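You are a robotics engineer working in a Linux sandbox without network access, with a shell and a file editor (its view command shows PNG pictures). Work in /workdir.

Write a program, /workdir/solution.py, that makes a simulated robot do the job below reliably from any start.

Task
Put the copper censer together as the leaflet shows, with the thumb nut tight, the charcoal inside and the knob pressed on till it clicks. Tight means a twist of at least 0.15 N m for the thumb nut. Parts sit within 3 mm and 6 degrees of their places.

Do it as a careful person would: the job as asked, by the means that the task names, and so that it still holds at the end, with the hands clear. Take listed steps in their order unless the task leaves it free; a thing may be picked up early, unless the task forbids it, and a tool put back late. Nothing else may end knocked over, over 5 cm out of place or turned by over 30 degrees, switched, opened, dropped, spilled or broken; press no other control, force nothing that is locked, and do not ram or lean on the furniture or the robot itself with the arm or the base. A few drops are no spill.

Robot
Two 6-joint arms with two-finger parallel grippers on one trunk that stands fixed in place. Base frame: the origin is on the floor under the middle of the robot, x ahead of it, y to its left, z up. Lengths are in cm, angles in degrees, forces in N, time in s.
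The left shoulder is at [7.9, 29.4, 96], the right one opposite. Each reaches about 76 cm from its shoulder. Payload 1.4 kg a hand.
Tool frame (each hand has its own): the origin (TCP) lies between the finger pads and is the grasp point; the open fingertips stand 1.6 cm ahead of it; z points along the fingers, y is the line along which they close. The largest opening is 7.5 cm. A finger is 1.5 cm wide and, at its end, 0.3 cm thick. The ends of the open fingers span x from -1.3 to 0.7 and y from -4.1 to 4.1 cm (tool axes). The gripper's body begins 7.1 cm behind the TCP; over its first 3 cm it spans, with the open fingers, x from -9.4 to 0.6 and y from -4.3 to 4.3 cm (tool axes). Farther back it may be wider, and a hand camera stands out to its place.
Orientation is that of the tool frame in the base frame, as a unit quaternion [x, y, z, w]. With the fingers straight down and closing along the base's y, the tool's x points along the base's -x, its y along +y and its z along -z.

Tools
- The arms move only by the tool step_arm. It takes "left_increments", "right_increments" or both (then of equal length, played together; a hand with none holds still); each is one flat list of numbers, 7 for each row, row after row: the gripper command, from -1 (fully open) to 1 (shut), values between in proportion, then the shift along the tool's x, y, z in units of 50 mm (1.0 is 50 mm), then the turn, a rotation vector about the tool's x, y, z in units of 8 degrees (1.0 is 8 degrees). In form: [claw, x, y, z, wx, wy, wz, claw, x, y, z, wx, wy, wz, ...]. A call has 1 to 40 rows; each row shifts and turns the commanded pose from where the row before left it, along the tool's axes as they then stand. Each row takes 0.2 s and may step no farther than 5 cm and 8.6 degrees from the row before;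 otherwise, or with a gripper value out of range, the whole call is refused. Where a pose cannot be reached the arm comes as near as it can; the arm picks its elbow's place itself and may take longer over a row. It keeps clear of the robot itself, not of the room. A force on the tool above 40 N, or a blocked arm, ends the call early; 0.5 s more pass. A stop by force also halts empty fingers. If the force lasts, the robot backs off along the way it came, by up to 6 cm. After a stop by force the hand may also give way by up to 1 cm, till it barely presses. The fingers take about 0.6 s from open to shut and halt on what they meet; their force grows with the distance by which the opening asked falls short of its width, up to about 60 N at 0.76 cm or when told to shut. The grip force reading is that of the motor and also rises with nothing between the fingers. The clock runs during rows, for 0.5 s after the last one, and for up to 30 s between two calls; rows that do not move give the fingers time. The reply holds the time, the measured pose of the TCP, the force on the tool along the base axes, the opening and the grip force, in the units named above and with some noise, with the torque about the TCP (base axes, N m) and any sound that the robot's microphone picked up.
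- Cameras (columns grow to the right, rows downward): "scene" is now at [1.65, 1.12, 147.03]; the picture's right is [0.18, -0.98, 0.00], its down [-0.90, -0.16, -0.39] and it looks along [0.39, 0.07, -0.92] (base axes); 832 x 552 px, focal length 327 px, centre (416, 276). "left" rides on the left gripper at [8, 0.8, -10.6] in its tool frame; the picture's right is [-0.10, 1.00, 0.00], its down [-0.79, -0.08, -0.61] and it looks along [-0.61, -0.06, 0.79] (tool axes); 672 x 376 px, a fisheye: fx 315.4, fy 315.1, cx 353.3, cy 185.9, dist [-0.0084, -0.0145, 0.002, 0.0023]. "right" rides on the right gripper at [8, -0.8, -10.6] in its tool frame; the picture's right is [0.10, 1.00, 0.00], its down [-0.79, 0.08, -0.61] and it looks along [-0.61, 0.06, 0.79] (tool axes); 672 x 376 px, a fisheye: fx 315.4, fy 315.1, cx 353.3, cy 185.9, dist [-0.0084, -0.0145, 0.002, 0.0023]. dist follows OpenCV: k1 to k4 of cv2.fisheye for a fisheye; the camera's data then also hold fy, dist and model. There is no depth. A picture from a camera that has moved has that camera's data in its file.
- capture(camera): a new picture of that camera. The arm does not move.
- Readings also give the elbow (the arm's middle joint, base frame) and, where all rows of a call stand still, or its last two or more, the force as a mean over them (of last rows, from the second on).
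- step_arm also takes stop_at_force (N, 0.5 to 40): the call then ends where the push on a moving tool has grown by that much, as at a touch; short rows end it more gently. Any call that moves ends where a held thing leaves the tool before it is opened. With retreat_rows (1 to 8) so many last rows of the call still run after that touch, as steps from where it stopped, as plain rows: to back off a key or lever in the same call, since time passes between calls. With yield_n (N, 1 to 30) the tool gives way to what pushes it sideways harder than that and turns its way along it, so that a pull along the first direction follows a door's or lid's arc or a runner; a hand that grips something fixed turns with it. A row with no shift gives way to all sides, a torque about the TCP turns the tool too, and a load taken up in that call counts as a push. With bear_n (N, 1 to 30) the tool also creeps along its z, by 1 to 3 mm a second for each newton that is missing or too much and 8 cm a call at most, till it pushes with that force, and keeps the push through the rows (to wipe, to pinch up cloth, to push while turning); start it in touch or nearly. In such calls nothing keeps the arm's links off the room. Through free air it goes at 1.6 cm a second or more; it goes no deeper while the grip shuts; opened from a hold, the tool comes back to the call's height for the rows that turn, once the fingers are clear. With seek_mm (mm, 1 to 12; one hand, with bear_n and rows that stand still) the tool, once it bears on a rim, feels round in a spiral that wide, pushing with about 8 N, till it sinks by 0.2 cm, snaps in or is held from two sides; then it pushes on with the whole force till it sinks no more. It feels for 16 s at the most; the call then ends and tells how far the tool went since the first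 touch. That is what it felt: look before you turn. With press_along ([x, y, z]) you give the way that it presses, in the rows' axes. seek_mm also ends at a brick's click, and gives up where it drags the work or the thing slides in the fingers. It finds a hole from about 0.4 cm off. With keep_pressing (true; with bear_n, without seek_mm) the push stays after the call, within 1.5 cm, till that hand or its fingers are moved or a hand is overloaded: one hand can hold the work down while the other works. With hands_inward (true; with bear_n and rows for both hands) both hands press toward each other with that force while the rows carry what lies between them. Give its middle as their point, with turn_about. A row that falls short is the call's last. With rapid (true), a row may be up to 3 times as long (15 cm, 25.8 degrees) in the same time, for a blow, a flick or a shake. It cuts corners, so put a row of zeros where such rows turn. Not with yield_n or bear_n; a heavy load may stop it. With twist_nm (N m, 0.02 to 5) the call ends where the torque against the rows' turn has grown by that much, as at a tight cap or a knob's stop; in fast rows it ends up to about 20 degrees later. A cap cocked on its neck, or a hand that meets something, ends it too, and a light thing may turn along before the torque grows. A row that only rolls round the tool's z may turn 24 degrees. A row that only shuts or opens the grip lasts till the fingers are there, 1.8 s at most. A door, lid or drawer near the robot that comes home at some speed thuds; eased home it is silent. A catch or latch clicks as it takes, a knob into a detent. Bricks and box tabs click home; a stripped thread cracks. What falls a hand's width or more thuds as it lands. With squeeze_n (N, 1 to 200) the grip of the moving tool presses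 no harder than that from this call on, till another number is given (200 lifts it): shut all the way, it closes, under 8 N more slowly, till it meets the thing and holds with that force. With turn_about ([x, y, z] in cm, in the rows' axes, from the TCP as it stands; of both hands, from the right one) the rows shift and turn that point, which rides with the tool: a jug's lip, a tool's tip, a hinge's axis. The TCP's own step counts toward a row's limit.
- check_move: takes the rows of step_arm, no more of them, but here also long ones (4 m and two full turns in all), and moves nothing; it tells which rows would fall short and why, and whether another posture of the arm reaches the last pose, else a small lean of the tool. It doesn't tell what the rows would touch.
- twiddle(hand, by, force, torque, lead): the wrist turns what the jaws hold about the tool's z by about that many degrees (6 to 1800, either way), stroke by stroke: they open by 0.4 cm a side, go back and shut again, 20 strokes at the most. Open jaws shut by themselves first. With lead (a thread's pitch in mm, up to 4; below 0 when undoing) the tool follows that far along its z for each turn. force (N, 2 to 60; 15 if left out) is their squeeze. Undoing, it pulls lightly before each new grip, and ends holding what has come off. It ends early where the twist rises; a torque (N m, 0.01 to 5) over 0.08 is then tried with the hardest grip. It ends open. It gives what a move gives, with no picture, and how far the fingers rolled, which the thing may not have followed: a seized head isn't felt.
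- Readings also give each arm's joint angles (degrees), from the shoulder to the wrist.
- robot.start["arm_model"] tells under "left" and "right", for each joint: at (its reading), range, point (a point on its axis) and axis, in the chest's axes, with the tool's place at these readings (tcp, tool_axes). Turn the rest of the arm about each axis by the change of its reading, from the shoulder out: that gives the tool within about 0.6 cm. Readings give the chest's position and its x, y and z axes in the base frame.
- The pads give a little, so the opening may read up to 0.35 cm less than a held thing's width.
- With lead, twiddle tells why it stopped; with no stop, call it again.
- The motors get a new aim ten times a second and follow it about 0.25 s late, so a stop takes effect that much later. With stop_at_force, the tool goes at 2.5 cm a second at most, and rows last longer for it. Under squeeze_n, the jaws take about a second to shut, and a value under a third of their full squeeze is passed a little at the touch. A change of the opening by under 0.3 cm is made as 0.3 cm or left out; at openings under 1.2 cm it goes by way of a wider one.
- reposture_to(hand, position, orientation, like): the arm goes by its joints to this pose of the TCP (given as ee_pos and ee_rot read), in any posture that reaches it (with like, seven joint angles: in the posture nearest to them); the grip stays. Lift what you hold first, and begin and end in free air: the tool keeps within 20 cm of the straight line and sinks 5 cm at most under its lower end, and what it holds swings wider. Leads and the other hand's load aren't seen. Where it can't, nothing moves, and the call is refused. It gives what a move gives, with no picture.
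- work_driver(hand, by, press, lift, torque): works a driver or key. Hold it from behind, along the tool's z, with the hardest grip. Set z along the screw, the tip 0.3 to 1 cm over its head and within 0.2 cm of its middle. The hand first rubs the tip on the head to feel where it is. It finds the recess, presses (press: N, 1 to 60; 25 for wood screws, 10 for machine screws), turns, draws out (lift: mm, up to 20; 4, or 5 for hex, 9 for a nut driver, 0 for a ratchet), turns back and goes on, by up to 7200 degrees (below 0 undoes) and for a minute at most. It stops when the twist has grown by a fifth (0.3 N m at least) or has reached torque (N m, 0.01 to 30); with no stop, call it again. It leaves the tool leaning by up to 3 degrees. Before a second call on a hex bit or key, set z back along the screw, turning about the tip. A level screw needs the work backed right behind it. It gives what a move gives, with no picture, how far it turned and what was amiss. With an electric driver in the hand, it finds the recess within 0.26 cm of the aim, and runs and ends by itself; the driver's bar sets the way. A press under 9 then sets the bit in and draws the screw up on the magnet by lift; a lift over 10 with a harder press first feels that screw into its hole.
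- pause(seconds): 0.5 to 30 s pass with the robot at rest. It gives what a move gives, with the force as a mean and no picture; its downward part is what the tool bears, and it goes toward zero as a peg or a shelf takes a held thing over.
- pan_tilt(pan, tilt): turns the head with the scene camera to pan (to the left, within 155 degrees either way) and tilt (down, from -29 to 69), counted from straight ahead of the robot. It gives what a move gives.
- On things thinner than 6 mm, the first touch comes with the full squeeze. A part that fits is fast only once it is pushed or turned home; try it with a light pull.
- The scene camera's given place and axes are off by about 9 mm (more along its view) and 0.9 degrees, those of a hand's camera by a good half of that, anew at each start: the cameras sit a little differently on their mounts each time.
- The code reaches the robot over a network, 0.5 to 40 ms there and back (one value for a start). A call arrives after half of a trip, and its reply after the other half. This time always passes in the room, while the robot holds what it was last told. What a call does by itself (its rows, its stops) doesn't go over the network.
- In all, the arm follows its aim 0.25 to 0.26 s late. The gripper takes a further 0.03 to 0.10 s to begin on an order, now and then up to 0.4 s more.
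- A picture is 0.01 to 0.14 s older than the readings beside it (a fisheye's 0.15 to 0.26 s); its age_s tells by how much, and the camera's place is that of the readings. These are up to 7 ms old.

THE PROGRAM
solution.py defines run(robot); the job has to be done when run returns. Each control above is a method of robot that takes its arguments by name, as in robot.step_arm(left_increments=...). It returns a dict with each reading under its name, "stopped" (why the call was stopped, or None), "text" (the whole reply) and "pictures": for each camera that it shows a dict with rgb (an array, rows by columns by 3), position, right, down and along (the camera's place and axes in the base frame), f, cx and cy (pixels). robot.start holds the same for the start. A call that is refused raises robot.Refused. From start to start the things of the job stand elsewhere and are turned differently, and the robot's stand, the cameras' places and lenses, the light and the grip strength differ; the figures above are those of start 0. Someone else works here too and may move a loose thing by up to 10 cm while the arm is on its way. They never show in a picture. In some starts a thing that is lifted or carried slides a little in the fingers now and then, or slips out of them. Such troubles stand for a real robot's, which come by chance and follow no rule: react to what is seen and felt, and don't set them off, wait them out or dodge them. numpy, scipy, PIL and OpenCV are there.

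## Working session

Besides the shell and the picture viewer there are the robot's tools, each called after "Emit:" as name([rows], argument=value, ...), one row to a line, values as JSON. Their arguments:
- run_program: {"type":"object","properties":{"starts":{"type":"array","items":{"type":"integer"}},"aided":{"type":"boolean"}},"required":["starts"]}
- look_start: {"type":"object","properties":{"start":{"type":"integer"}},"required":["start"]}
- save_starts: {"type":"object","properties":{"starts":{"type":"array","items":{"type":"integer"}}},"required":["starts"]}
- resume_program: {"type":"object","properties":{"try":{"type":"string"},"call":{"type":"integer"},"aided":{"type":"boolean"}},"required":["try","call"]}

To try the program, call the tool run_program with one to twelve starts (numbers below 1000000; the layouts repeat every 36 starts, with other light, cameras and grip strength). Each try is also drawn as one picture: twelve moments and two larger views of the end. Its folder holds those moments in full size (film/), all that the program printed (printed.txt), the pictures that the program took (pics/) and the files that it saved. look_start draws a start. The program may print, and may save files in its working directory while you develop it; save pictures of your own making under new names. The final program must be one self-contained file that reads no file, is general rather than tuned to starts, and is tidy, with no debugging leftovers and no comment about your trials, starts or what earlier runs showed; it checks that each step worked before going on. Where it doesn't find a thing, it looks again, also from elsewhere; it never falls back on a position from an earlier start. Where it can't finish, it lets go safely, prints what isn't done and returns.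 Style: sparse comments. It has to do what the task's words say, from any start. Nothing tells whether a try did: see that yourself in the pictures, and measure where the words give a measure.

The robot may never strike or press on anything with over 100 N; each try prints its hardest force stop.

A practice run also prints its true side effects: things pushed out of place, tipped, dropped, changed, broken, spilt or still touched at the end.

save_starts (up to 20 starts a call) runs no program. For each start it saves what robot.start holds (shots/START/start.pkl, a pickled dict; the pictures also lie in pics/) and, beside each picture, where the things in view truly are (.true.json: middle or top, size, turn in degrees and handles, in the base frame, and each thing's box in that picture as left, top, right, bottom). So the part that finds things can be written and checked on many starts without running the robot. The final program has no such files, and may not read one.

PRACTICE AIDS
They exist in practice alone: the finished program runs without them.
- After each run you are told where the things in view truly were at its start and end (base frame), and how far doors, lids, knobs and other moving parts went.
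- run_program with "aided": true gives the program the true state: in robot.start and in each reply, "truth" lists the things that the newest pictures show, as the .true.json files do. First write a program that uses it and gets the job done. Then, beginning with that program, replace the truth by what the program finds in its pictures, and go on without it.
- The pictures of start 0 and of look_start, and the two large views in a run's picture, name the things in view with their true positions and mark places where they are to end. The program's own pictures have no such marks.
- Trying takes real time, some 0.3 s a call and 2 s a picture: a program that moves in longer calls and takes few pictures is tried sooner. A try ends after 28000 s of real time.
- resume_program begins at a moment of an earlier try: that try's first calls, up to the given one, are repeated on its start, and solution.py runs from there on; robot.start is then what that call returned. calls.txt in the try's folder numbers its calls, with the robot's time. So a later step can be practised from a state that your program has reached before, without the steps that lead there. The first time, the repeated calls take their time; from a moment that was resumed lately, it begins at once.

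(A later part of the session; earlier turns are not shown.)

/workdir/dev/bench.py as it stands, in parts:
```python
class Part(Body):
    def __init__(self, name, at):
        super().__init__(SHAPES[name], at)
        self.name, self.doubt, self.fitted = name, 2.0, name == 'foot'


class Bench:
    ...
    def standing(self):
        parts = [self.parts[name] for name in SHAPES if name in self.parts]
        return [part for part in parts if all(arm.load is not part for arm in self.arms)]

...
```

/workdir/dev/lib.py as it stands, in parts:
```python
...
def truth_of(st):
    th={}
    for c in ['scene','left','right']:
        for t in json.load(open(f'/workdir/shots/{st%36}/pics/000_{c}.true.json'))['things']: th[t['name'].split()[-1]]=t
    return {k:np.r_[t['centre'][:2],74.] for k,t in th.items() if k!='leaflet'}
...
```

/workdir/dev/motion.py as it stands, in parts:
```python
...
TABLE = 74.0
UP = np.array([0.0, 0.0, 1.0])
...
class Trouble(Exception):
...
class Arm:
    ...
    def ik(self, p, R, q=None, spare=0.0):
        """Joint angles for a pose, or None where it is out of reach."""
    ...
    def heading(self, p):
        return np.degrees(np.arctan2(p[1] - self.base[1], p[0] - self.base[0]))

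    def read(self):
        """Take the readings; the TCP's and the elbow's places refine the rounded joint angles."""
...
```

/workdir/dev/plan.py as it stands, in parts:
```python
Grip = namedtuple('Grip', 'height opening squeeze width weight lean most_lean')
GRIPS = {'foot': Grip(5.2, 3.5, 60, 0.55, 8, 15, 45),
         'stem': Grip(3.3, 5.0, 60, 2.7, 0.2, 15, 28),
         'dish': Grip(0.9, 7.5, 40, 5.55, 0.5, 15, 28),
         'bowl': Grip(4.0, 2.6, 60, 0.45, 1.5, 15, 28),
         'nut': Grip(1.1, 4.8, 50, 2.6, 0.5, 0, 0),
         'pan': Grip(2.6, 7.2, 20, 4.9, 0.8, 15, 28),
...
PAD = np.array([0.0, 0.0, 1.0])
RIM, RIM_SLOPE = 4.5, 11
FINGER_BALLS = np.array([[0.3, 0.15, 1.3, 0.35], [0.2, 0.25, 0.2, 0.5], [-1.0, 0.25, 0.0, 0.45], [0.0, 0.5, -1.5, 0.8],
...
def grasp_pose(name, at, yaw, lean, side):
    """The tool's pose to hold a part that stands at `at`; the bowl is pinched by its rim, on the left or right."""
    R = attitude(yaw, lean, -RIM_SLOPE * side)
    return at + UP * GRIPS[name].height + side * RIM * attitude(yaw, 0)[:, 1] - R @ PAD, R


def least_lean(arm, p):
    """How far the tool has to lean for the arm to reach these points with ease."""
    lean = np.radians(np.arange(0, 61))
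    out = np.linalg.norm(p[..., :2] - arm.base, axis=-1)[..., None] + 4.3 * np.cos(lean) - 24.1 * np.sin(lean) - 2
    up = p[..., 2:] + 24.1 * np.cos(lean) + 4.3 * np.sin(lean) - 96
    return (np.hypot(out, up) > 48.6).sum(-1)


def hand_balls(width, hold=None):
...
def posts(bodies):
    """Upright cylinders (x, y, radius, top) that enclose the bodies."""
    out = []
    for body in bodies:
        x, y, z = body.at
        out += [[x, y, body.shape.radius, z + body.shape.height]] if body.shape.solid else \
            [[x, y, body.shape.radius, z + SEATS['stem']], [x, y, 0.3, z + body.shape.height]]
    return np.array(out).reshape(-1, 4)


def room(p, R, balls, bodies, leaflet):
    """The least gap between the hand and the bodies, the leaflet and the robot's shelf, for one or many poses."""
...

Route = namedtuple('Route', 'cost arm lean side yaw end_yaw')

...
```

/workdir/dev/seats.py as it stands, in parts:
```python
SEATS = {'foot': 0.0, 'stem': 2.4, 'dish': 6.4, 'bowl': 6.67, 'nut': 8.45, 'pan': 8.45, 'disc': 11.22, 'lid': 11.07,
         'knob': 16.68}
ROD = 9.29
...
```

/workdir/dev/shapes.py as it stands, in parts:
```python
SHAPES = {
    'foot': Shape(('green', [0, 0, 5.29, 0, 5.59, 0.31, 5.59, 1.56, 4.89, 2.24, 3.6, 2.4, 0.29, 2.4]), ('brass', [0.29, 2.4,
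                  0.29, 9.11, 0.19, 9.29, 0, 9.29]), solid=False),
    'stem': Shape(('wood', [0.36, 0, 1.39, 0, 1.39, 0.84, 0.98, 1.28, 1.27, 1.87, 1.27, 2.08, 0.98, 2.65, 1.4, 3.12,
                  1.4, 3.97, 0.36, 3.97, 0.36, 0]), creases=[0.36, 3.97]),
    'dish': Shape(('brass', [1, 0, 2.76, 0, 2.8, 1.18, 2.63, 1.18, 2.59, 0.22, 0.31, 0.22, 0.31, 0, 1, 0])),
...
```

View /workdir/pics/m1.png

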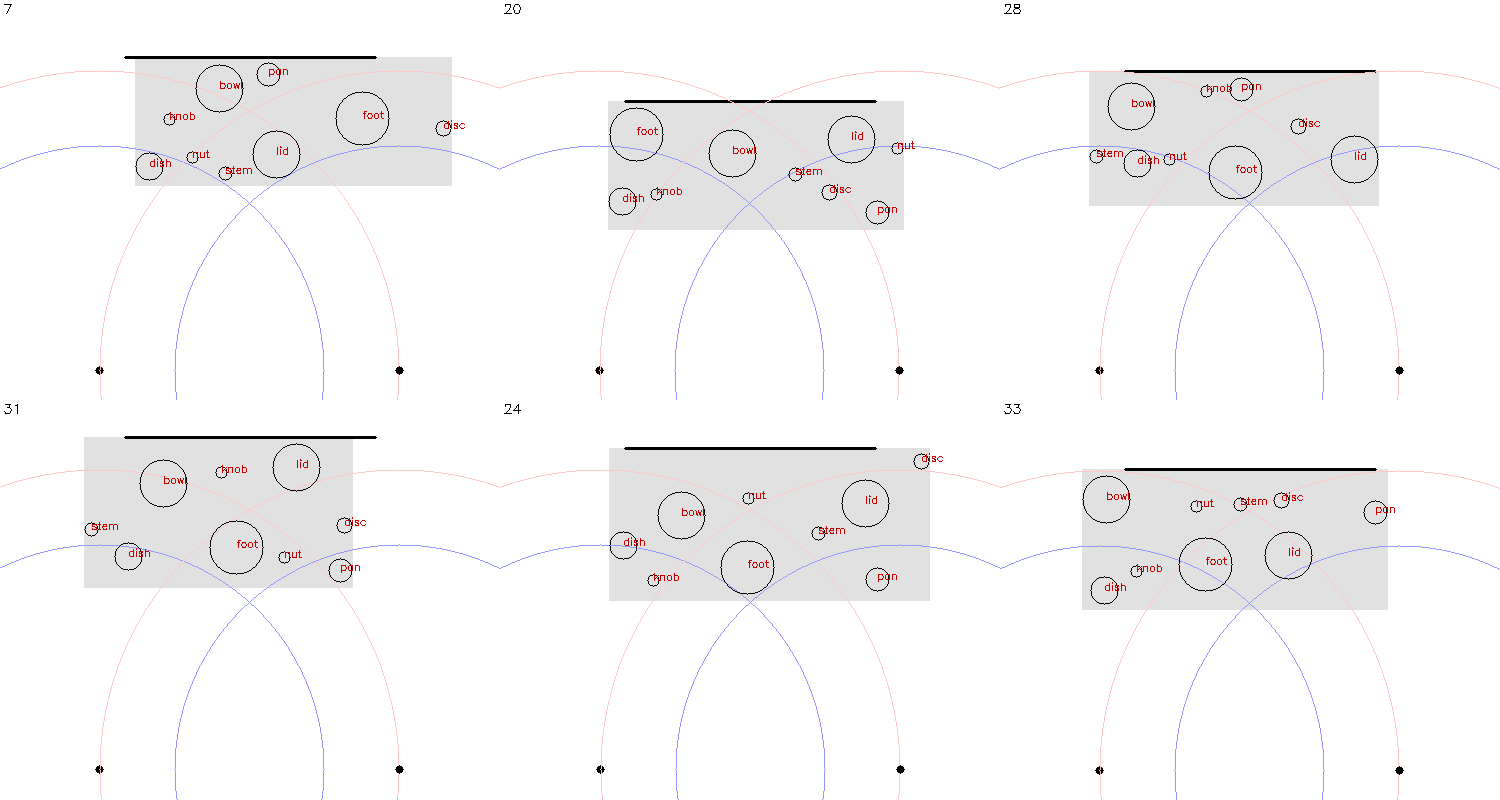

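```bash
cd /workdir; cp -r dev dev_ctx4; python3 - <<'EOF'
import re
s=open('dev/plan.py').read()
i=s.index("Route = namedtuple")
s=s[:i]+'''Route = namedtuple('Route', 'cost arm lean side yaw end_yaw end')
EXTRA_MOVE, HOPELESS = 25, 1000


class Planner(Bench):
    """Chooses the arm, the grasp and the places on the table."""

    def best_yaw(self, arm, name, at, lean, side, bodies, rise):
        """The cheapest clear heading for holding a part at `at` and up to `rise` above: (cost, yaw), or None."""
        if least_lean(arm, grasp_pose(name, at + UP * rise, arm.heading(at), lean, side)[0]) > lean + 2:
            return None
        options, balls = [], hand_balls(GRIPS[name].opening)
        for twist in (0, 12, -12, 25, -25, 40, -40, 60, -60, 85, -85):
            p, R = grasp_pose(name, at, arm.heading(at) + twist, lean, side)
            gap = room(p + UP * [[0], [5]], R, balls, bodies, self.bounds[2]).min()
            if gap > 0.3:
                options.append((0.3 * abs(twist) + 20 * max(1.5 - gap, 0), twist, p, R))
            if gap > 1.5:
                break
        for cost, twist, p, R in sorted(options, key=lambda option: option[0]):
            q = arm.ik(p, R, spare=2)
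            if q is not None and arm.ik(p + UP * rise, R, q, spare=2) is not None:
                return cost, arm.heading(at) + twist
        return None

    def route(self, part, start, end, bodies):
        """The best way for one hand to take a part from `start` to `end`, on the table or on the censer; or None."""
        grip, best, on_censer = GRIPS[part.name], None, end[2] > TABLE + 1
        most = grip.most_lean if on_censer else 47
        rise = max(ROD - SEATS[part.name], 0) + 1.5 if on_censer else 2.0
        for lean in [*range(grip.lean, most, 4), most]:
            cost = lean + 0.08 * max(lean - 23, 0) ** 2
            for arm in self.arms:
                if part.name == 'nut' and on_censer and np.linalg.norm(end[:2] - arm.base) > NUT_REACH:
                    continue
                for side in (1, -1) if part.name == 'bowl' else (0,):
                    if best and best.cost < cost:
                        return best
                    first = self.best_yaw(arm, part.name, start, lean, side, bodies, 2.0)
                    last = first and self.best_yaw(arm, part.name, end, lean, side,
                                                   [body for body in bodies if not (on_censer and body.fitted)], rise)
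                    if last and (not best or cost + first[0] + 2 * last[0] < best.cost):
                        best = Route(cost + first[0] + 2 * last[0], arm, lean, side, first[1], last[1], end)
        return best

    def spots(self, part, bodies):
        """Places on the table for a part, and their gaps to each of the bodies."""
        front, (low, high), leaflet = self.bounds
        radius = part.shape.radius
        xs, ys = np.arange(max(front + radius + 1.5, 30), 64, 1.0), np.arange(low + radius, high - radius, 1.0)
        spots = np.stack(np.meshgrid(xs, ys, [TABLE]), -1).reshape(-1, 3)
        spots = spots[spots[:, 0] + radius + 3 < leaflet[0]]
        gaps = [np.linalg.norm((spots - body.at)[:, :2], axis=1) - radius - body.shape.radius for body in bodies]
        return spots, np.array(gaps).reshape(len(bodies), len(spots))

    def staging(self, part, site, now, then):
        """A route to a place from where one hand can take the part on to the censer, costed with that; or None."""
        grip, seat, best = GRIPS[part.name], site + UP * SEATS[part.name], None
        spots, gaps = self.spots(part, now + then)
        leans, taking, giving = (np.array([least_lean(arm, at + UP * (grip.height + 4)) for arm in self.arms])
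                                 for at in (spots, part.at[None], seat[None]))
        onward, gap = np.maximum(leans, giving).min(0), gaps.min(0)
        cost = np.maximum(np.maximum(leans, taking).min(0), grip.lean) + np.maximum(onward, grip.lean)
        cost = cost + 4 * np.maximum(6 - gap, 0) + 2 * np.maximum(16 - np.linalg.norm(spots - site, axis=1), 0)
        cost += 0.1 * np.linalg.norm(spots - part.at, axis=1)
        cost[(gap < 1.8) | (onward > grip.most_lean)] = np.inf
        for _ in range(15):
            if cost.min(initial=np.inf) > (best.cost - EXTRA_MOVE - 8 if best else HOPELESS):
                break
            k = cost.argmin()
            last = self.route(part, spots[k], seat, then)
            first = last and self.route(part, part.at, spots[k], now)
            total = first and first.cost + last.cost + 4 * max(6 - gap[k], 0) + EXTRA_MOVE
            if first and (not best or total < best.cost):
                best = first._replace(cost=total)
            cost[np.linalg.norm(spots - spots[k], axis=1) < 3] = np.inf
        return best

    def next_move(self, part, site, bodies):
        """The route straight to the censer, or to a better place first; None if there is neither."""
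        direct = self.route(part, part.at, site + UP * SEATS[part.name], bodies)
        if direct and direct.cost < 75:
            return direct
        return min(filter(None, [direct, self.staging(part, site, bodies, bodies)]), key=lambda r: r.cost, default=None)

    def at_turn(self, part, site):
        """What will stand on the table when it is this part's turn; the censer with room to spare."""
        earlier = list(SEATS)[:list(SEATS).index(part.name)]
        stack = [Part(name, site + UP * SEATS[name], fitted=True, spare=1.2) for name in earlier]
        return stack + [other for other in self.others(part) if other.name not in earlier]

    def clearing_moves(self, site):
        """The moves that bring the foot to the site and leave no part barred by the growing censer, with their cost."""
        foot, cost, moves = self.parts['foot'], 0, []
        before = {part: part.at for part in self.standing()}
        loose = [part for part in self.standing() if not part.fitted]
        barring = [part for part in loose if np.linalg.norm(part.at - site) < foot.shape.radius + part.shape.radius + 1.2]
        for part in barring + [foot] + [part for part in loose if part not in barring]:
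            then = self.at_turn(part, site)
            if part is foot:
                if np.linalg.norm(site - foot.at) < 1:
                    continue
                route = self.route(foot, foot.at, site, self.others(foot))
                cost += EXTRA_MOVE
            else:
                route = part not in barring and self.next_move(part, site, then)
                if route:
                    cost += route.cost
                    continue
                route = self.staging(part, site, self.others(part), then)
            cost += route.cost if route else HOPELESS * (1 + (part is foot or part in barring))
            if route:
                moves.append((part, route))
                part.at = route.end
        for part, at in before.items():
            part.at = at
        return cost, moves

    def choose_site(self):
        """Where to build: the likeliest places are each thought through to the end of the job."""
        foot = self.parts['foot']
        spots, gaps = self.spots(foot, self.others(foot))
        spots, gaps = np.vstack([foot.at, spots]), np.c_[np.full(len(gaps), 9), gaps]
        far = np.array([np.linalg.norm(spots[:, :2] - arm.base, axis=1) for arm in self.arms])
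        strain = 4 * np.maximum(36 - far.min(0), 0) + 5 * np.maximum(far.min(0) - 44, 0)
        strain[far.min(0) > NUT_REACH - 1.5] += HOPELESS
        promise = strain + 2 * np.clip(far.max(0) - 46, 0, 20) + (40 * (gaps < 1.2) + 1.5 * np.clip(4 - gaps, 0, 3)).sum(0)
        promise[0] = strain[0] - 100
        best = (np.inf, foot.at)
        for _ in range(14):
            k = promise.argmin()
            best = min(best, (strain[k] + self.clearing_moves(spots[k])[0], spots[k]), key=lambda b: b[0])
            promise[np.linalg.norm(spots - spots[k], axis=1) < 3] = np.inf
        return best[1]
'''
s=s.replace("'nut': Grip(1.1, 4.8, 50, 2.6, 0.5, 0, 0)","'nut': Grip(1.1, 4.8, 50, 2.6, 0.5, 10, 18)")
s=s.replace("RIM, RIM_SLOPE = 4.5, 11","RIM, RIM_SLOPE, NUT_REACH = 4.5, 11, 49.5")
s=s.replace('''        x, y, z = body.at
        out += [[x, y, body.shape.radius, z + body.shape.height]] if body.shape.solid else \\
            [[x, y, body.shape.radius, z + SEATS['stem']], [x, y, 0.3, z + body.shape.height]]''','''        (x, y, z), radius = body.at, body.shape.radius + body.spare
        out += [[x, y, radius, z + body.shape.height]] if body.shape.solid else \\
            [[x, y, radius, z + SEATS['stem']], [x, y, 0.3 + body.spare, z + body.shape.height]]''')
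open('dev/plan.py','w').write(s)
s=open('dev/bench.py').read()
s=s.replace('''    def __init__(self, name, at):
        super().__init__(SHAPES[name], at)
        self.name, self.doubt, self.fitted = name, 2.0, name == 'foot\'''','''    def __init__(self, name, at, fitted=False, spare=0.0):
        super().__init__(SHAPES[name], at)
        self.name, self.doubt, self.fitted, self.spare = name, 2.0, fitted or name == 'foot', spare''')
s=s.replace('''    def groups(self):''','''    def others(self, part):
        return [other for other in self.standing() if other is not part]

    def groups(self):''')
open('dev/bench.py','w').write(s)
EOF
cat > dev/plantest.py <<'EOF'
exec(open('/workdir/dev/lib.py').read())
import time
class FakeRobot:
    def __init__(s,st): s.start=pickle.load(open(f'shots/{st}/start.pkl','rb'))
def setup(st):
    B=Planner(FakeRobot(st)); T=truth_of(st)
    B.parts={n:Part(n,T[n]) for n in T}
    fr=min(p.at[0]-p.shape.radius for p in B.parts.values()); lf=None
    for c in ['scene','left','right']:
        for x in json.load(open(f'/workdir/shots/{st}/pics/000_{c}.true.json'))['things']:
            if x['name']=='leaflet': lf=x['centre']
    leaf=(lf[0]-10.6,lf[1]-24,lf[1]+24) if lf else (max(max(p.at[0]+p.shape.radius for p in B.parts.values())+3,fr+28),-25,25)
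    B.bounds=(fr-1,(min(p.at[1]-p.shape.radius for p in B.parts.values()),max(p.at[1]+p.shape.radius for p in B.parts.values())),leaf)
    return B,fr,lf
if __name__=='__main__':
  for st in [int(a) for a in sys.argv[1:]] or range(36):
    t=time.time(); B,fr,lf=setup(st)
    site=B.choose_site(); out=[f"{st} fr{fr:.0f}{'' if lf else '?'} {site[:2].round()} d{min(np.linalg.norm(site[:2]-a.base) for a in B.arms):.0f} c{B.clearing_moves(site)[0]:.0f}"]; foot=B.parts['foot']
    f=lambda r,at: f"{r.arm.name[0]}{r.lean}"+(f"/{r.yaw-r.arm.heading(at):.0f}" if abs(r.yaw-r.arm.heading(at))>1 else '')+(f"e{r.end_yaw-r.arm.heading(r.end):.0f}" if abs(r.end_yaw-r.arm.heading(r.end))>1 else '')
    try:
        for n in list(SEATS)[1:]:
            for _ in range(9):
                mv=B.clearing_moves(site)[1]
                if not mv: break
                p,r=mv[0]; out.append(f'[{p.name} {f(r,p.at)}]'); p.at=r.end
            p=B.parts[n]; s=''
            for _ in range(3):
                r=B.next_move(p,site,B.others(p))
                if not r: raise Trouble(n)
                s+=f(r,p.at); p.at=r.end
                if r.end[2]>TABLE+1: break
                s+='>'
            out.append(f'{n} {s}'); p.fitted=True
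    except Trouble as e: out.append('FAIL '+str(e))
    print(' '.join(out),f'{time.time()-t:.0f}s',flush=True)
EOF
(timeout 560 python3 dev/plantest.py $(seq 0 2 35) > /tmp/a.txt 2>&1 &); timeout 560 python3 dev/plantest.py $(seq 1 2 35) > /tmp/b.txt 2>&1; sleep 10; cat /tmp/a.txt /tmp/b.txt | sort -n | cut -c1-220
```

```text
0 fr33 [42.  8.] d42 c227 [knob l10] [foot l15] stem l15 dish l15 bowl l15 nut l18/-25 pan r23 disc l15 lid r23 knob l10 9s
1 fr34? [40.  2.] d44 c169 [foot l15] stem l15 dish l15/12 bowl l15 nut r10 pan r15 disc r22 lid r23 knob l10 6s
2 fr33 [39.  2.] d43 c205 [knob r14] [foot r15] stem l15 dish l15 bowl l15 nut r14 pan r15 disc r15 lid r15 knob r10 13s
3 fr27 [34. -6.] d36 c182 [foot l15] stem l15 dish l15 bowl r15 nut l10 pan r15/60 disc r15 lid r15 knob l20/12 2s
4 fr34 [41.  3.] d44 c220 [disc r15] [foot l23] stem l15 dish r23 bowl l15 nut r14 pan l15 disc r15 lid r15 knob l10 12s
5 fr34? [40. -6.] d42 c193 [nut l10] [foot r19] stem l15 dish l15 bowl l15 nut l14 pan r15 disc r15 lid r15 knob r10 12s
6 fr37? [ 43. -10.] d42 c213 [foot r15] stem l27 dish l23 bowl l27 nut r18 pan r15/-25 disc r15 lid r15 knob r10 5s
7 fr44? [ 50. -13.] d47 c575 [lid r27] [foot r15] stem r15 dish l15>r15 bowl l35>r19 nut l10>r10 pan r43/-25>r15 disc r19/40 lid r27 knob l14>r14 27s
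8 fr30 [38. -2.] d42 c201 [pan l15] [foot r19] stem l15 dish l15 bowl l15 nut r10 pan l15 disc r15 lid r15 knob r10 7s
9 fr25 [50. 21.] d45 c202 [foot l15] stem l15 dish l15 bowl l15 nut l10 pan l23 disc l15 lid r15>l15 knob l10 11s
10 fr41? [ 46. -14.] d43 c303 stem r15 dish l15>r19 bowl l23>r27 nut r10 pan r15 disc r15 lid r35/-12>r15 knob r14 14s
11 fr38? [47. 15.] d43 c356 [foot l19] stem l15 dish l15 bowl l15 nut r10>l14 pan r15>l15 disc r15>l15 lid r31>l23 knob l10 17s
12 fr34 [40.  5.] d42 c166 [foot l23] stem l15 dish l15 bowl l23 nut l10 pan r15 disc r15 lid r15 knob l10 7s
13 fr33 [42. 10.] d41 c285 [foot l15] stem r23/12 dish l15 bowl l15 nut l10 pan r23 disc l35/-40>l15 lid r27 knob l14 21s
14 fr34 [40. -2.] d44 c261 [dish l15] [foot l15] stem l15 dish l15 bowl l15 nut r14 pan r28/12 disc r15/-25 lid r15 knob l14 11s
15 fr32? [38. -2.] d43 c173 [foot l19] stem l15 dish l15 bowl l15 nut l14 pan r15 disc r15 lid r28 knob l10 4s
16 fr37? [43. -8.] d43 c281 [pan r15] [foot r27] stem r15 dish l19 bowl l23 nut r14 pan r15 disc r15 lid r27 knob l14>r10 10s
17 fr26 [41. -1.] d46 c173 [foot r19] stem l15 dish l15/-12 bowl l15 nut l10 pan r15 disc r15 lid r15 knob l14 8s
18 fr32? [46.  5.] d48 c221 [foot l15] stem l15 dish l15/12 bowl l15 nut r10>l10 pan r23 disc l15 lid r27 knob l14 9s
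19 fr31 [39.  2.] d44 c174 [foot r15] stem r15 dish l15 bowl l15 nut l18/-25 pan r15 disc r15 lid r15 knob l14 10s
20 fr35? [41.  4.] d44 c237 [bowl l15] [foot l15] stem r15 dish l15 bowl l15 nut r10/-85 pan r15 disc r15/-12 lid r15 knob l10 12s
21 fr35? [ 48. -12.] d46 c212 stem r28 dish r15 bowl r27 nut r18/-12 pan r15 disc r15 lid r15 knob l18>r14 6s
22 fr28 [ 44. -12.] d42 c185 [foot r15] stem r23 dish l28 bowl r15 nut r10 pan r15 disc r15/-40 lid r15 knob r10 13s
23 fr36? [42.  4.] d44 c166 [foot l15] stem l15 dish l15 bowl l15 nut l10 pan r15 disc r15/-40 lid r19 knob l10 6s
24 fr41? [47. -5.] d48 c388 [foot r15] stem r15 dish l23 bowl l27 nut l38>r14 pan r15 disc r35>r15 lid r19 knob l10>r18 10s
25 fr26 [32. -3.] d37 c184 [foot l15] stem l15/40 dish l15 bowl l15 nut l10 pan l15/25 disc r15 lid l15 knob l10 11s
26 fr39? [45. -4.] d47 c279 [knob r10] [foot r15] stem r15 dish l19 bowl l27 nut r30>r10 pan r15 disc r15 lid r23 knob r14 8s
27 fr31? [43. 36.] d37 c206 [foot l15] stem l15 dish l15 bowl l15 nut l10 pan l15 disc l15/25 lid r23>l15 knob l10 7s
28 fr40? [46.  3.] d48 c295 stem l15 dish l15/-12 bowl l19 nut l10 pan l39/-12>l15 disc r19 lid r23 knob l30>l18 18s
29 fr39? [45. -5.] d46 c295 [foot r15] stem l43/-12>r15 dish l19 bowl l19 nut r10 pan r23 disc r15/25 lid r15 knob r18 14s
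30 fr32? [38. 10.] d38 c247 [dish r23] [foot r19] stem l15 dish r15 bowl l23 nut l10 pan r15 disc r19 lid r19 knob l14/25 16s
31 fr44? [50. 12.] d47 c575 [foot l15] stem l15 dish l15 bowl l31>l15 nut r10>l14 pan r15>l15 disc r15>l15 lid r43>l23 knob l46/40>l14 15s
32 fr33? [39. -2.] d43 c158 [foot r15] stem l15 dish l15 bowl l19 nut r10 pan r15 disc r15 lid r15 knob l14 3s
33 fr39? [45. -7.] d45 c434 [lid r15] [foot l19] stem l31>r15 dish l23 bowl l27 nut l22>r10 pan r15 disc r31/25>r15 lid r15 knob l10>r14 25s
34 fr39? [ 44. -10.] d43 c244 stem l27 dish l27 bowl l31>r27 nut r14 pan r15 disc r15 lid r15 knob r10/-12 8s
35 fr29 [38.  2.] d42 c155 [foot l15] stem l15/12 dish l15 bowl l15 nut l10 pan r15 disc r15 lid r15 knob l10 3s
```

```bash
cd /workdir; awk '/STEP stand the fire/,/STEP lay the/' runs/029_start101/dbg.txt | grep -v -e ' nudge' -e ' dip ' -e search -e '  at ' -e ' lift ' -e '   fit' | sed -e 's/shift.*held/held/' | cut -c1-230 | head -90
```

```text
351 STEP stand the fire pan in the bowl 740 24
351 PICK pan (23, 0, np.float64(44.80902280294198), np.float64(26.750583287258447)) right
351 travel right [ 59.07 -11.05  82.49] z 90.49050485345244 margin 0.5 49
355 LOOK right p [ 58.32 -11.52  82.16] shift [0.32 0.34 0.36] twist [-3.66  1.98 -0.48] pan[ 0.33 -0.44] 
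359 LOOK right p [ 59.94 -11.07  80.67] shift [0.23 0.35 0.25] twist [-3.64  1.86 -0.84] pan[ 0.48 -0.4 ] knob[ 0.41 -0.1 ] 
363 LOOK right p [ 59.14 -11.25  77.84] shift [0.22 0.35 0.17] twist [-3.74  2.02 -0.89] pan[ 0.49 -0.36] knob[ 0.45 -0.14] 
363    miss [-0.07 -0.12  0.32]
367    miss [ 0.19  0.09 -0.28]
368    width 4.93 moved [-0.04 -0.02 -0.37]
371    hold 1.0 [-0.04  0.02 -0.  ] [ 0.3  -0.01 -0.13]
371 LOOK right p [ 59.54 -11.08  81.11] held pan at [ 59.95 -10.7   77.99] up [-1.98 -0.86] tilt 2.2/2 err [ 0.69 -0.33  0.02] rel-foot est [16.22  0.27] err [ 0.26 -0.15]
371 travel right [ 43.34 -11.2   90.77] z 91.10658614819802 margin 0.1 23
374    hold 0.8 [0.02 0.   0.03] [-0.56 -0.02  0.24]
374 LOOK right p [ 44.89 -10.75  90.99] held pan at [ 45.25 -10.56  87.8 ] up [1.12 0.75] tilt 1.4/1 err [ 0.18 -0.24 -0.06] rel-foot est [1.74 0.53] err [-0.03  0.05]
377    hold 0.53 [-0.05  0.12  0.06] [ 2.05 -1.77 -0.84]
377    hold again 0.6583544015884399 0.47 [-0.32  0.06  0.25] [-0.55  2.03  0.3 ]
377 LOOK right p [ 43.17 -11.19  86.1 ] held pan at [ 43.48 -10.85  82.87] up [ 0.73 -1.94] tilt 2.1/2 err [ 0.1  -0.21 -0.1 ] rel-foot est [-0.03  0.15] err [-0.11 -0.  ]
377    over [-0.03  0.15 -1.08]
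380    hold 0.79 [ 0.02 -0.12 -0.02] [-1.57  1.66  0.63]
380 LOOK right p [ 43.48 -11.03  87.46] held pan at [ 43.85 -10.92  84.24] up [1.15 2.18] tilt 2.5/3 err [ 0.28 -0.26 -0.02] rel-foot est [0.3  0.15] err [0.03 0.01]
380    over [0.3  0.15 0.29]
385    peck [0. 0.] -> [-0.14 -0.13] -0.15
387    hold 0.68 [-0.15  0.08  0.07] [ 3.52  0.02 -1.39]
387    hold again 0.6851792931556702 0.68 [-0.15  0.07 -0.11] [ 4.04 -2.05 -1.54]
387 LOOK right p [ 43.49 -11.13  85.62] held pan at [ 43.85 -10.94  82.37] up [-0.13  1.67] tilt 1.7/0 err [ 0.25 -0.3  -0.09] rel-foot est [0.27 0.2 ] err [-0.03  0.05]
387    MISS [ 0.27  0.2  -0.08] TRUE pan off [0.3 0.2] z 0.01 tilt 0 rel 136 base yaw -163
391    hold 0.58 [-0.03 -0.02 -0.08] [ 0.04 -0.65 -0.01]
391    hold again 0.5997273921966553 0.58 [-0.01 -0.02 -0.09] [ 0.09 -0.93 -0.03]
391 LOOK right p [ 43.78 -10.99  86.88] held pan at [ 44.26 -10.75  83.73] up [-1.73 -0.01] tilt 1.7/2 err [ 0.31 -0.35 -0.04] rel-foot est [0.54 0.33] err [-0.11 -0.07]
397    peck [0. 0.] -> [-0.11  0.03] -0.11
399    hold 0.64 [-0.08  0.01  0.06] [ 2.04  0.17 -0.68]
399    hold again 0.7681771516799927 0.59 [-0.38  0.05  0.18] [ 0.96  2.59 -0.29]
399 LOOK right p [ 43.51 -11.12  85.56] held pan at [ 43.9  -10.91  82.36] up [-0.77  0.53] tilt 0.9/0 err [ 0.28 -0.3  -0.11] rel-foot est [0.32 0.26] err [-0.    0.08]
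399    MISS [ 0.32  0.26 -0.09] TRUE pan off [0.3 0.2] z 0.01 tilt 0 rel 137 base yaw -163
403    hold 0.5 [ 0.02 -0.01 -0.14] [-0.81 -0.36  0.27]
403    hold again 0.5894024968147278 0.5 [ 0.06 -0.01 -0.18] [-0.96 -0.53  0.32]
403 LOOK right p [ 43.77 -10.93  86.82] held pan at [ 44.21 -10.72  83.76] up [-1.75 -0.23] tilt 1.8/2 err [ 0.26 -0.32 -0.01] rel-foot est [0.5 0.4] err [-0.14 -0.01]
411    peck [0. 0.] -> [-0.1  -0.03] -0.06
413    hold 0.72 [-0.06  0.01  0.07] [ 1.78  0.1  -0.56]
413    hold again 0.7525303959846497 0.63 [-0.36  0.08  0.24] [10.54 -3.51 -2.26]
413 LOOK right p [ 43.55 -11.21  85.53] held pan at [ 43.91 -11.03  82.39] up [-0.8   0.52] tilt 1.0/0 err [ 0.29 -0.32 -0.07] rel-foot est [0.32 0.1 ] err [-0.    0.02]
413    MISS [ 0.32  0.1  -0.06] TRUE pan off [0.3 0.1] z 0.01 tilt 0 rel 138 base yaw -163
417    hold 0.47 [ 0.    0.   -0.11] [-0.79 -0.31  0.24]
417    hold again 0.5514478087425232 0.48 [ 0.03  0.   -0.14] [-1.04 -0.42  0.32]
417 LOOK right p [ 43.83 -11.02  86.71] held pan at [ 44.26 -10.81  83.7 ] up [-1.74 -0.34] tilt 1.8/2 err [ 0.21 -0.31 -0.07] rel-foot est [0.53 0.25] err [-0.22 -0.06]
423    peck [0. 0.] -> [ 0.01 -0.01] -0.09
425    hold 0.74 [-0.04 -0.02  0.06] [ 1.35  0.23 -0.4 ]
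425    hold again 0.7530975341796875 0.63 [-0.38 -0.04  0.26] [10.53  0.65 -2.22]
425 LOOK right p [ 43.46 -11.19  85.49] held pan at [ 43.8  -11.02  82.41] up [-0.21  0.22] tilt 0.3/0 err [ 0.29 -0.41 -0.05] rel-foot est [0.18 0.16] err [-0.02 -0.03]
425    MISS [ 0.18  0.16 -0.04] TRUE pan off [0.2 0.2] z 0.01 tilt 0 rel 138 base yaw -163
429    hold 0.51 [ 0.02 -0.   -0.12] [-0.19 -0.11  0.06]
429    hold again 0.5288187265396118 0.52 [ 0.05 -0.   -0.16] [-0.11  0.1   0.03]
429 LOOK right p [ 43.72 -10.96  86.79] held pan at [ 44.12 -10.77  83.84] up [-2.07 -0.63] tilt 2.2/2 err [ 0.16 -0.39  0.07] rel-foot est [0.35 0.34] err [-0.31 -0.07]
435    peck [0. 0.] -> [-0.05 -0.  ] -0.04
437    hold 0.73 [-0.06 -0.01  0.05] [ 1.63  0.15 -0.44]
437    hold again 0.7947872281074524 0.55 [-0.05 -0.01 -0.15] [ 0.1  -0.89 -0.01]
437 LOOK right p [ 43.59 -11.19  85.43] held pan at [ 43.92 -11.03  82.43] up [-0.97  0.04] tilt 1.0/0 err [ 0.29 -0.43 -0.04] rel-foot est [0.3  0.14] err [ 0.07 -0.06]
437    MISS [ 0.3   0.14 -0.02] TRUE pan off [0.3 0.2] z 0.01 tilt 0 rel 139 base yaw -163
442    hold 0.52 [ 0.    0.01 -0.11] [-0.76 -0.69  0.21]
442    hold again 0.6040012240409851 0.53 [ 0.02  0.01 -0.13] [-1.   -0.96  0.28]
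442 LOOK right p [ 43.94 -10.99  86.94] held pan at [ 44.34 -10.79  84.06] up [-2.11 -1.25] tilt 2.5/2 err [ 0.18 -0.43 -0.  ] rel-foot est [0.6  0.31] err [-0.16 -0.13]
447    peck [0. 0.] -> [ 0.01 -0.02] 0.01
449    hold 0.73 [-0.05 -0.01  0.09] [ 1.89  0.88 -0.49]
449    hold again 0.5723254680633545 0.63 [-0.05  0.1  -0.05] [ 7.12 -0.98 -1.42]
449 LOOK right p [ 43.54 -11.22  85.38] held pan at [ 43.85 -11.07  82.4 ] up [-1.09  0.08] tilt 1.1/0 err [ 0.22 -0.37 -0.06] rel-foot est [0.25 0.1 ] err [0.02 0.  ]
449    MISS [ 0.25  0.1  -0.05] TRUE pan off [0.3 0. ] z 0.01 tilt 0 rel 140 base yaw -164
453    hold 0.44 [ 0.02  0.   -0.12] [-0.66 -0.53  0.16]
453    hold again 0.502583920955658 0.46 [ 0.1 -0.  -0.2] [-0.26 -0.84  0.07]
453 LOOK right p [ 43.87 -11.04  86.72] held pan at [ 44.24 -10.86  83.87] up [-2.17 -0.95] tilt 2.4/2 err [ 0.17 -0.38  0.01] rel-foot est [0.53 0.23] err [-0.13 -0.1 ]
457    peck [0. 0.] -> [-0.02 -0.08] -0.04
459    hold 0.75 [-0.06 -0.    0.07] [ 1.79  0.3  -0.42]
459 LOOK right p [ 43.56 -11.25  85.33] held pan at [ 43.86 -11.1   82.41] up [-1.3  -0.31] tilt 1.3/0 err [ 0.22 -0.41 -0.05] rel-foot est [0.25 0.06] err [ 0.01 -0.05]
459    MISS [ 0.25  0.06 -0.04] TRUE pan off [0.2 0. ] z 0.01 tilt 0 rel 140 base yaw -164
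464    hold 0.59 [-0.01  0.   -0.1 ] [-0.69 -0.41  0.16]
464    hold again 0.5510396361351013 0.59 [ 0.    0.01 -0.11] [-1.2  -0.9   0.29]
464 LOOK right p [ 43.89 -11.09  86.63] held pan at [ 44.27 -10.9   83.82] up [-2.32 -1.28] tilt 2.6/2 err [ 0.2  -0.43 -0.04] rel-foot est [0.56 0.2 ] err [-0.11 -0.14]
472    peck [0. 0.] -> [ 0.06 -0.03] -0.09
474    hold 0.77 [-0.04 -0.02  0.06] [ 1.3   1.   -0.29]
474 LOOK right p [ 43.47 -11.27  85.26] held pan at [ 43.75 -11.12  82.39] up [-0.92  0.14] tilt 0.9/0 err [ 0.23 -0.41 -0.08] rel-foot est [0.14 0.05] err [ 0.01 -0.04]
474    MISS [ 0.14  0.05 -0.06] TRUE pan off [0.1 0. ] z 0.01 tilt 0 rel 140 base yaw -164
481 LOOK right p [ 43.92 -11.04  88.53] shift [0.33 0.39 0.07] twist [-3.73  2.11 -0.83] foot[ 0.34 -0.28] stem[ 0.34 -0.38] dish[ 0.44 -0.28] bowl[ 0.34 -0.38] nut[ 0.34 -0.28] pan[ 0.24 -0.38] disc[ 0.31 -0.38] lid[ 0.25 -0.37] 
481    SITS pan [ 0.25  0.08 -0.16] tilt [-4.52 -1.15] 0.65 TRUE pan off [0.1 0.1] z 0.01 tilt 0 rel 293 base yaw 43
481 CHECKPOINT
481 STEP lay the charcoal on the pan 935 33
```

```bash
cd /workdir; awk '/STEP start the thumb/,/STEP stand the fire/' runs/029_start101/dbg.txt | grep -e stroke -e pull -e peck -e STEP -e TIGHT | cut -c1-200; grep -h STEP runs/029_start101/dbg.txt
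```

```text
218 STEP start the thumb nut 262 17
243    peck [0. 0.] -> [-0.15 -0.02] -0.43
246    pull -0.5979214207064132 0.042812288701867374
248 STEP tighten the thumb nut 314 19
253    stroke 0 188 pad [-0.24 -0.03  1.03] twist 0.06 lag 1.41 TRUE nut off [0. 0.] z 0.56 tilt 0 rel 202 base yaw -164
258    stroke 0 189 pad [-0.01 -0.19  0.65] twist 0.09 lag 1.06 
265    stroke 0 189 pad [ 0.04 -0.15  0.7 ] twist 0.09 lag 1.33 TRUE nut off [0. 0.] z 0.46 tilt 0 rel 166 base yaw -165
271    stroke 0 189 pad [-0.12 -0.23  0.65] twist 0.09 lag 0.84 
278    stroke 0 189 pad [-0.17 -0.13  0.78] twist 0.09 lag 0.75 TRUE nut off [0. 0.] z 0.36 tilt 0 rel 126 base yaw -167
283    stroke 0 189 pad [-0.14 -0.28  0.77] twist 0.09 lag 1.22 
292    stroke 0 189 pad [ 0.14 -0.01  0.52] twist 0.08 lag 0.83 TRUE nut off [0. 0.] z 0.26 tilt 0 rel 87 base yaw -168
299    stroke 0 190 pad [-0.07 -0.14  0.57] twist 0.09 lag 1.04 
307    stroke 0 189 pad [-0.05 -0.15  0.76] twist 0.06 lag 0.91 TRUE nut off [0. 0.] z 0.16 tilt 0 rel 48 base yaw -170
316    stroke 0 190 pad [-0.15 -0.17  0.39] twist 0.06 lag 0.78 TRUE nut off [0. 0.] z 0.06 tilt 0 rel 208 base yaw -172
325    stroke 0 187 pad [-0.01 -0.19  0.52] twist 0.31 lag 2.68 TRUE nut off [0. 0.] z 0.06 tilt 0 rel 123 base yaw 74
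335    stroke 18 55 pad [-0.33 -0.27  0.54] twist 0.46 lag 3.63 TRUE nut off [0. 0.] z 0.06 tilt 0 rel 79 base yaw 68
345    stroke 18 54 pad [-0.08 -0.15  0.77] twist 0.44 lag 3.63 TRUE nut off [0. 0.] z 0.06 tilt 0 rel 77 base yaw 43
351 TIGHT TRUE nut off [0. 0.] z 0.06 tilt 0 rel 76 base yaw 43
351 STEP stand the fire pan in the bowl 740 24
0 STEP find the parts 0 0
13 STEP stand the foot within reach 24 3
60 STEP put the stem on the rod 72 7
137 STEP put the ash dish on the rod 167 11
177 STEP put the bowl on the rod 215 14
218 STEP start the thumb nut 262 17
248 STEP tighten the thumb nut 314 19
351 STEP stand the fire pan in the bowl 740 24
481 STEP lay the charcoal on the pan 935 33
```

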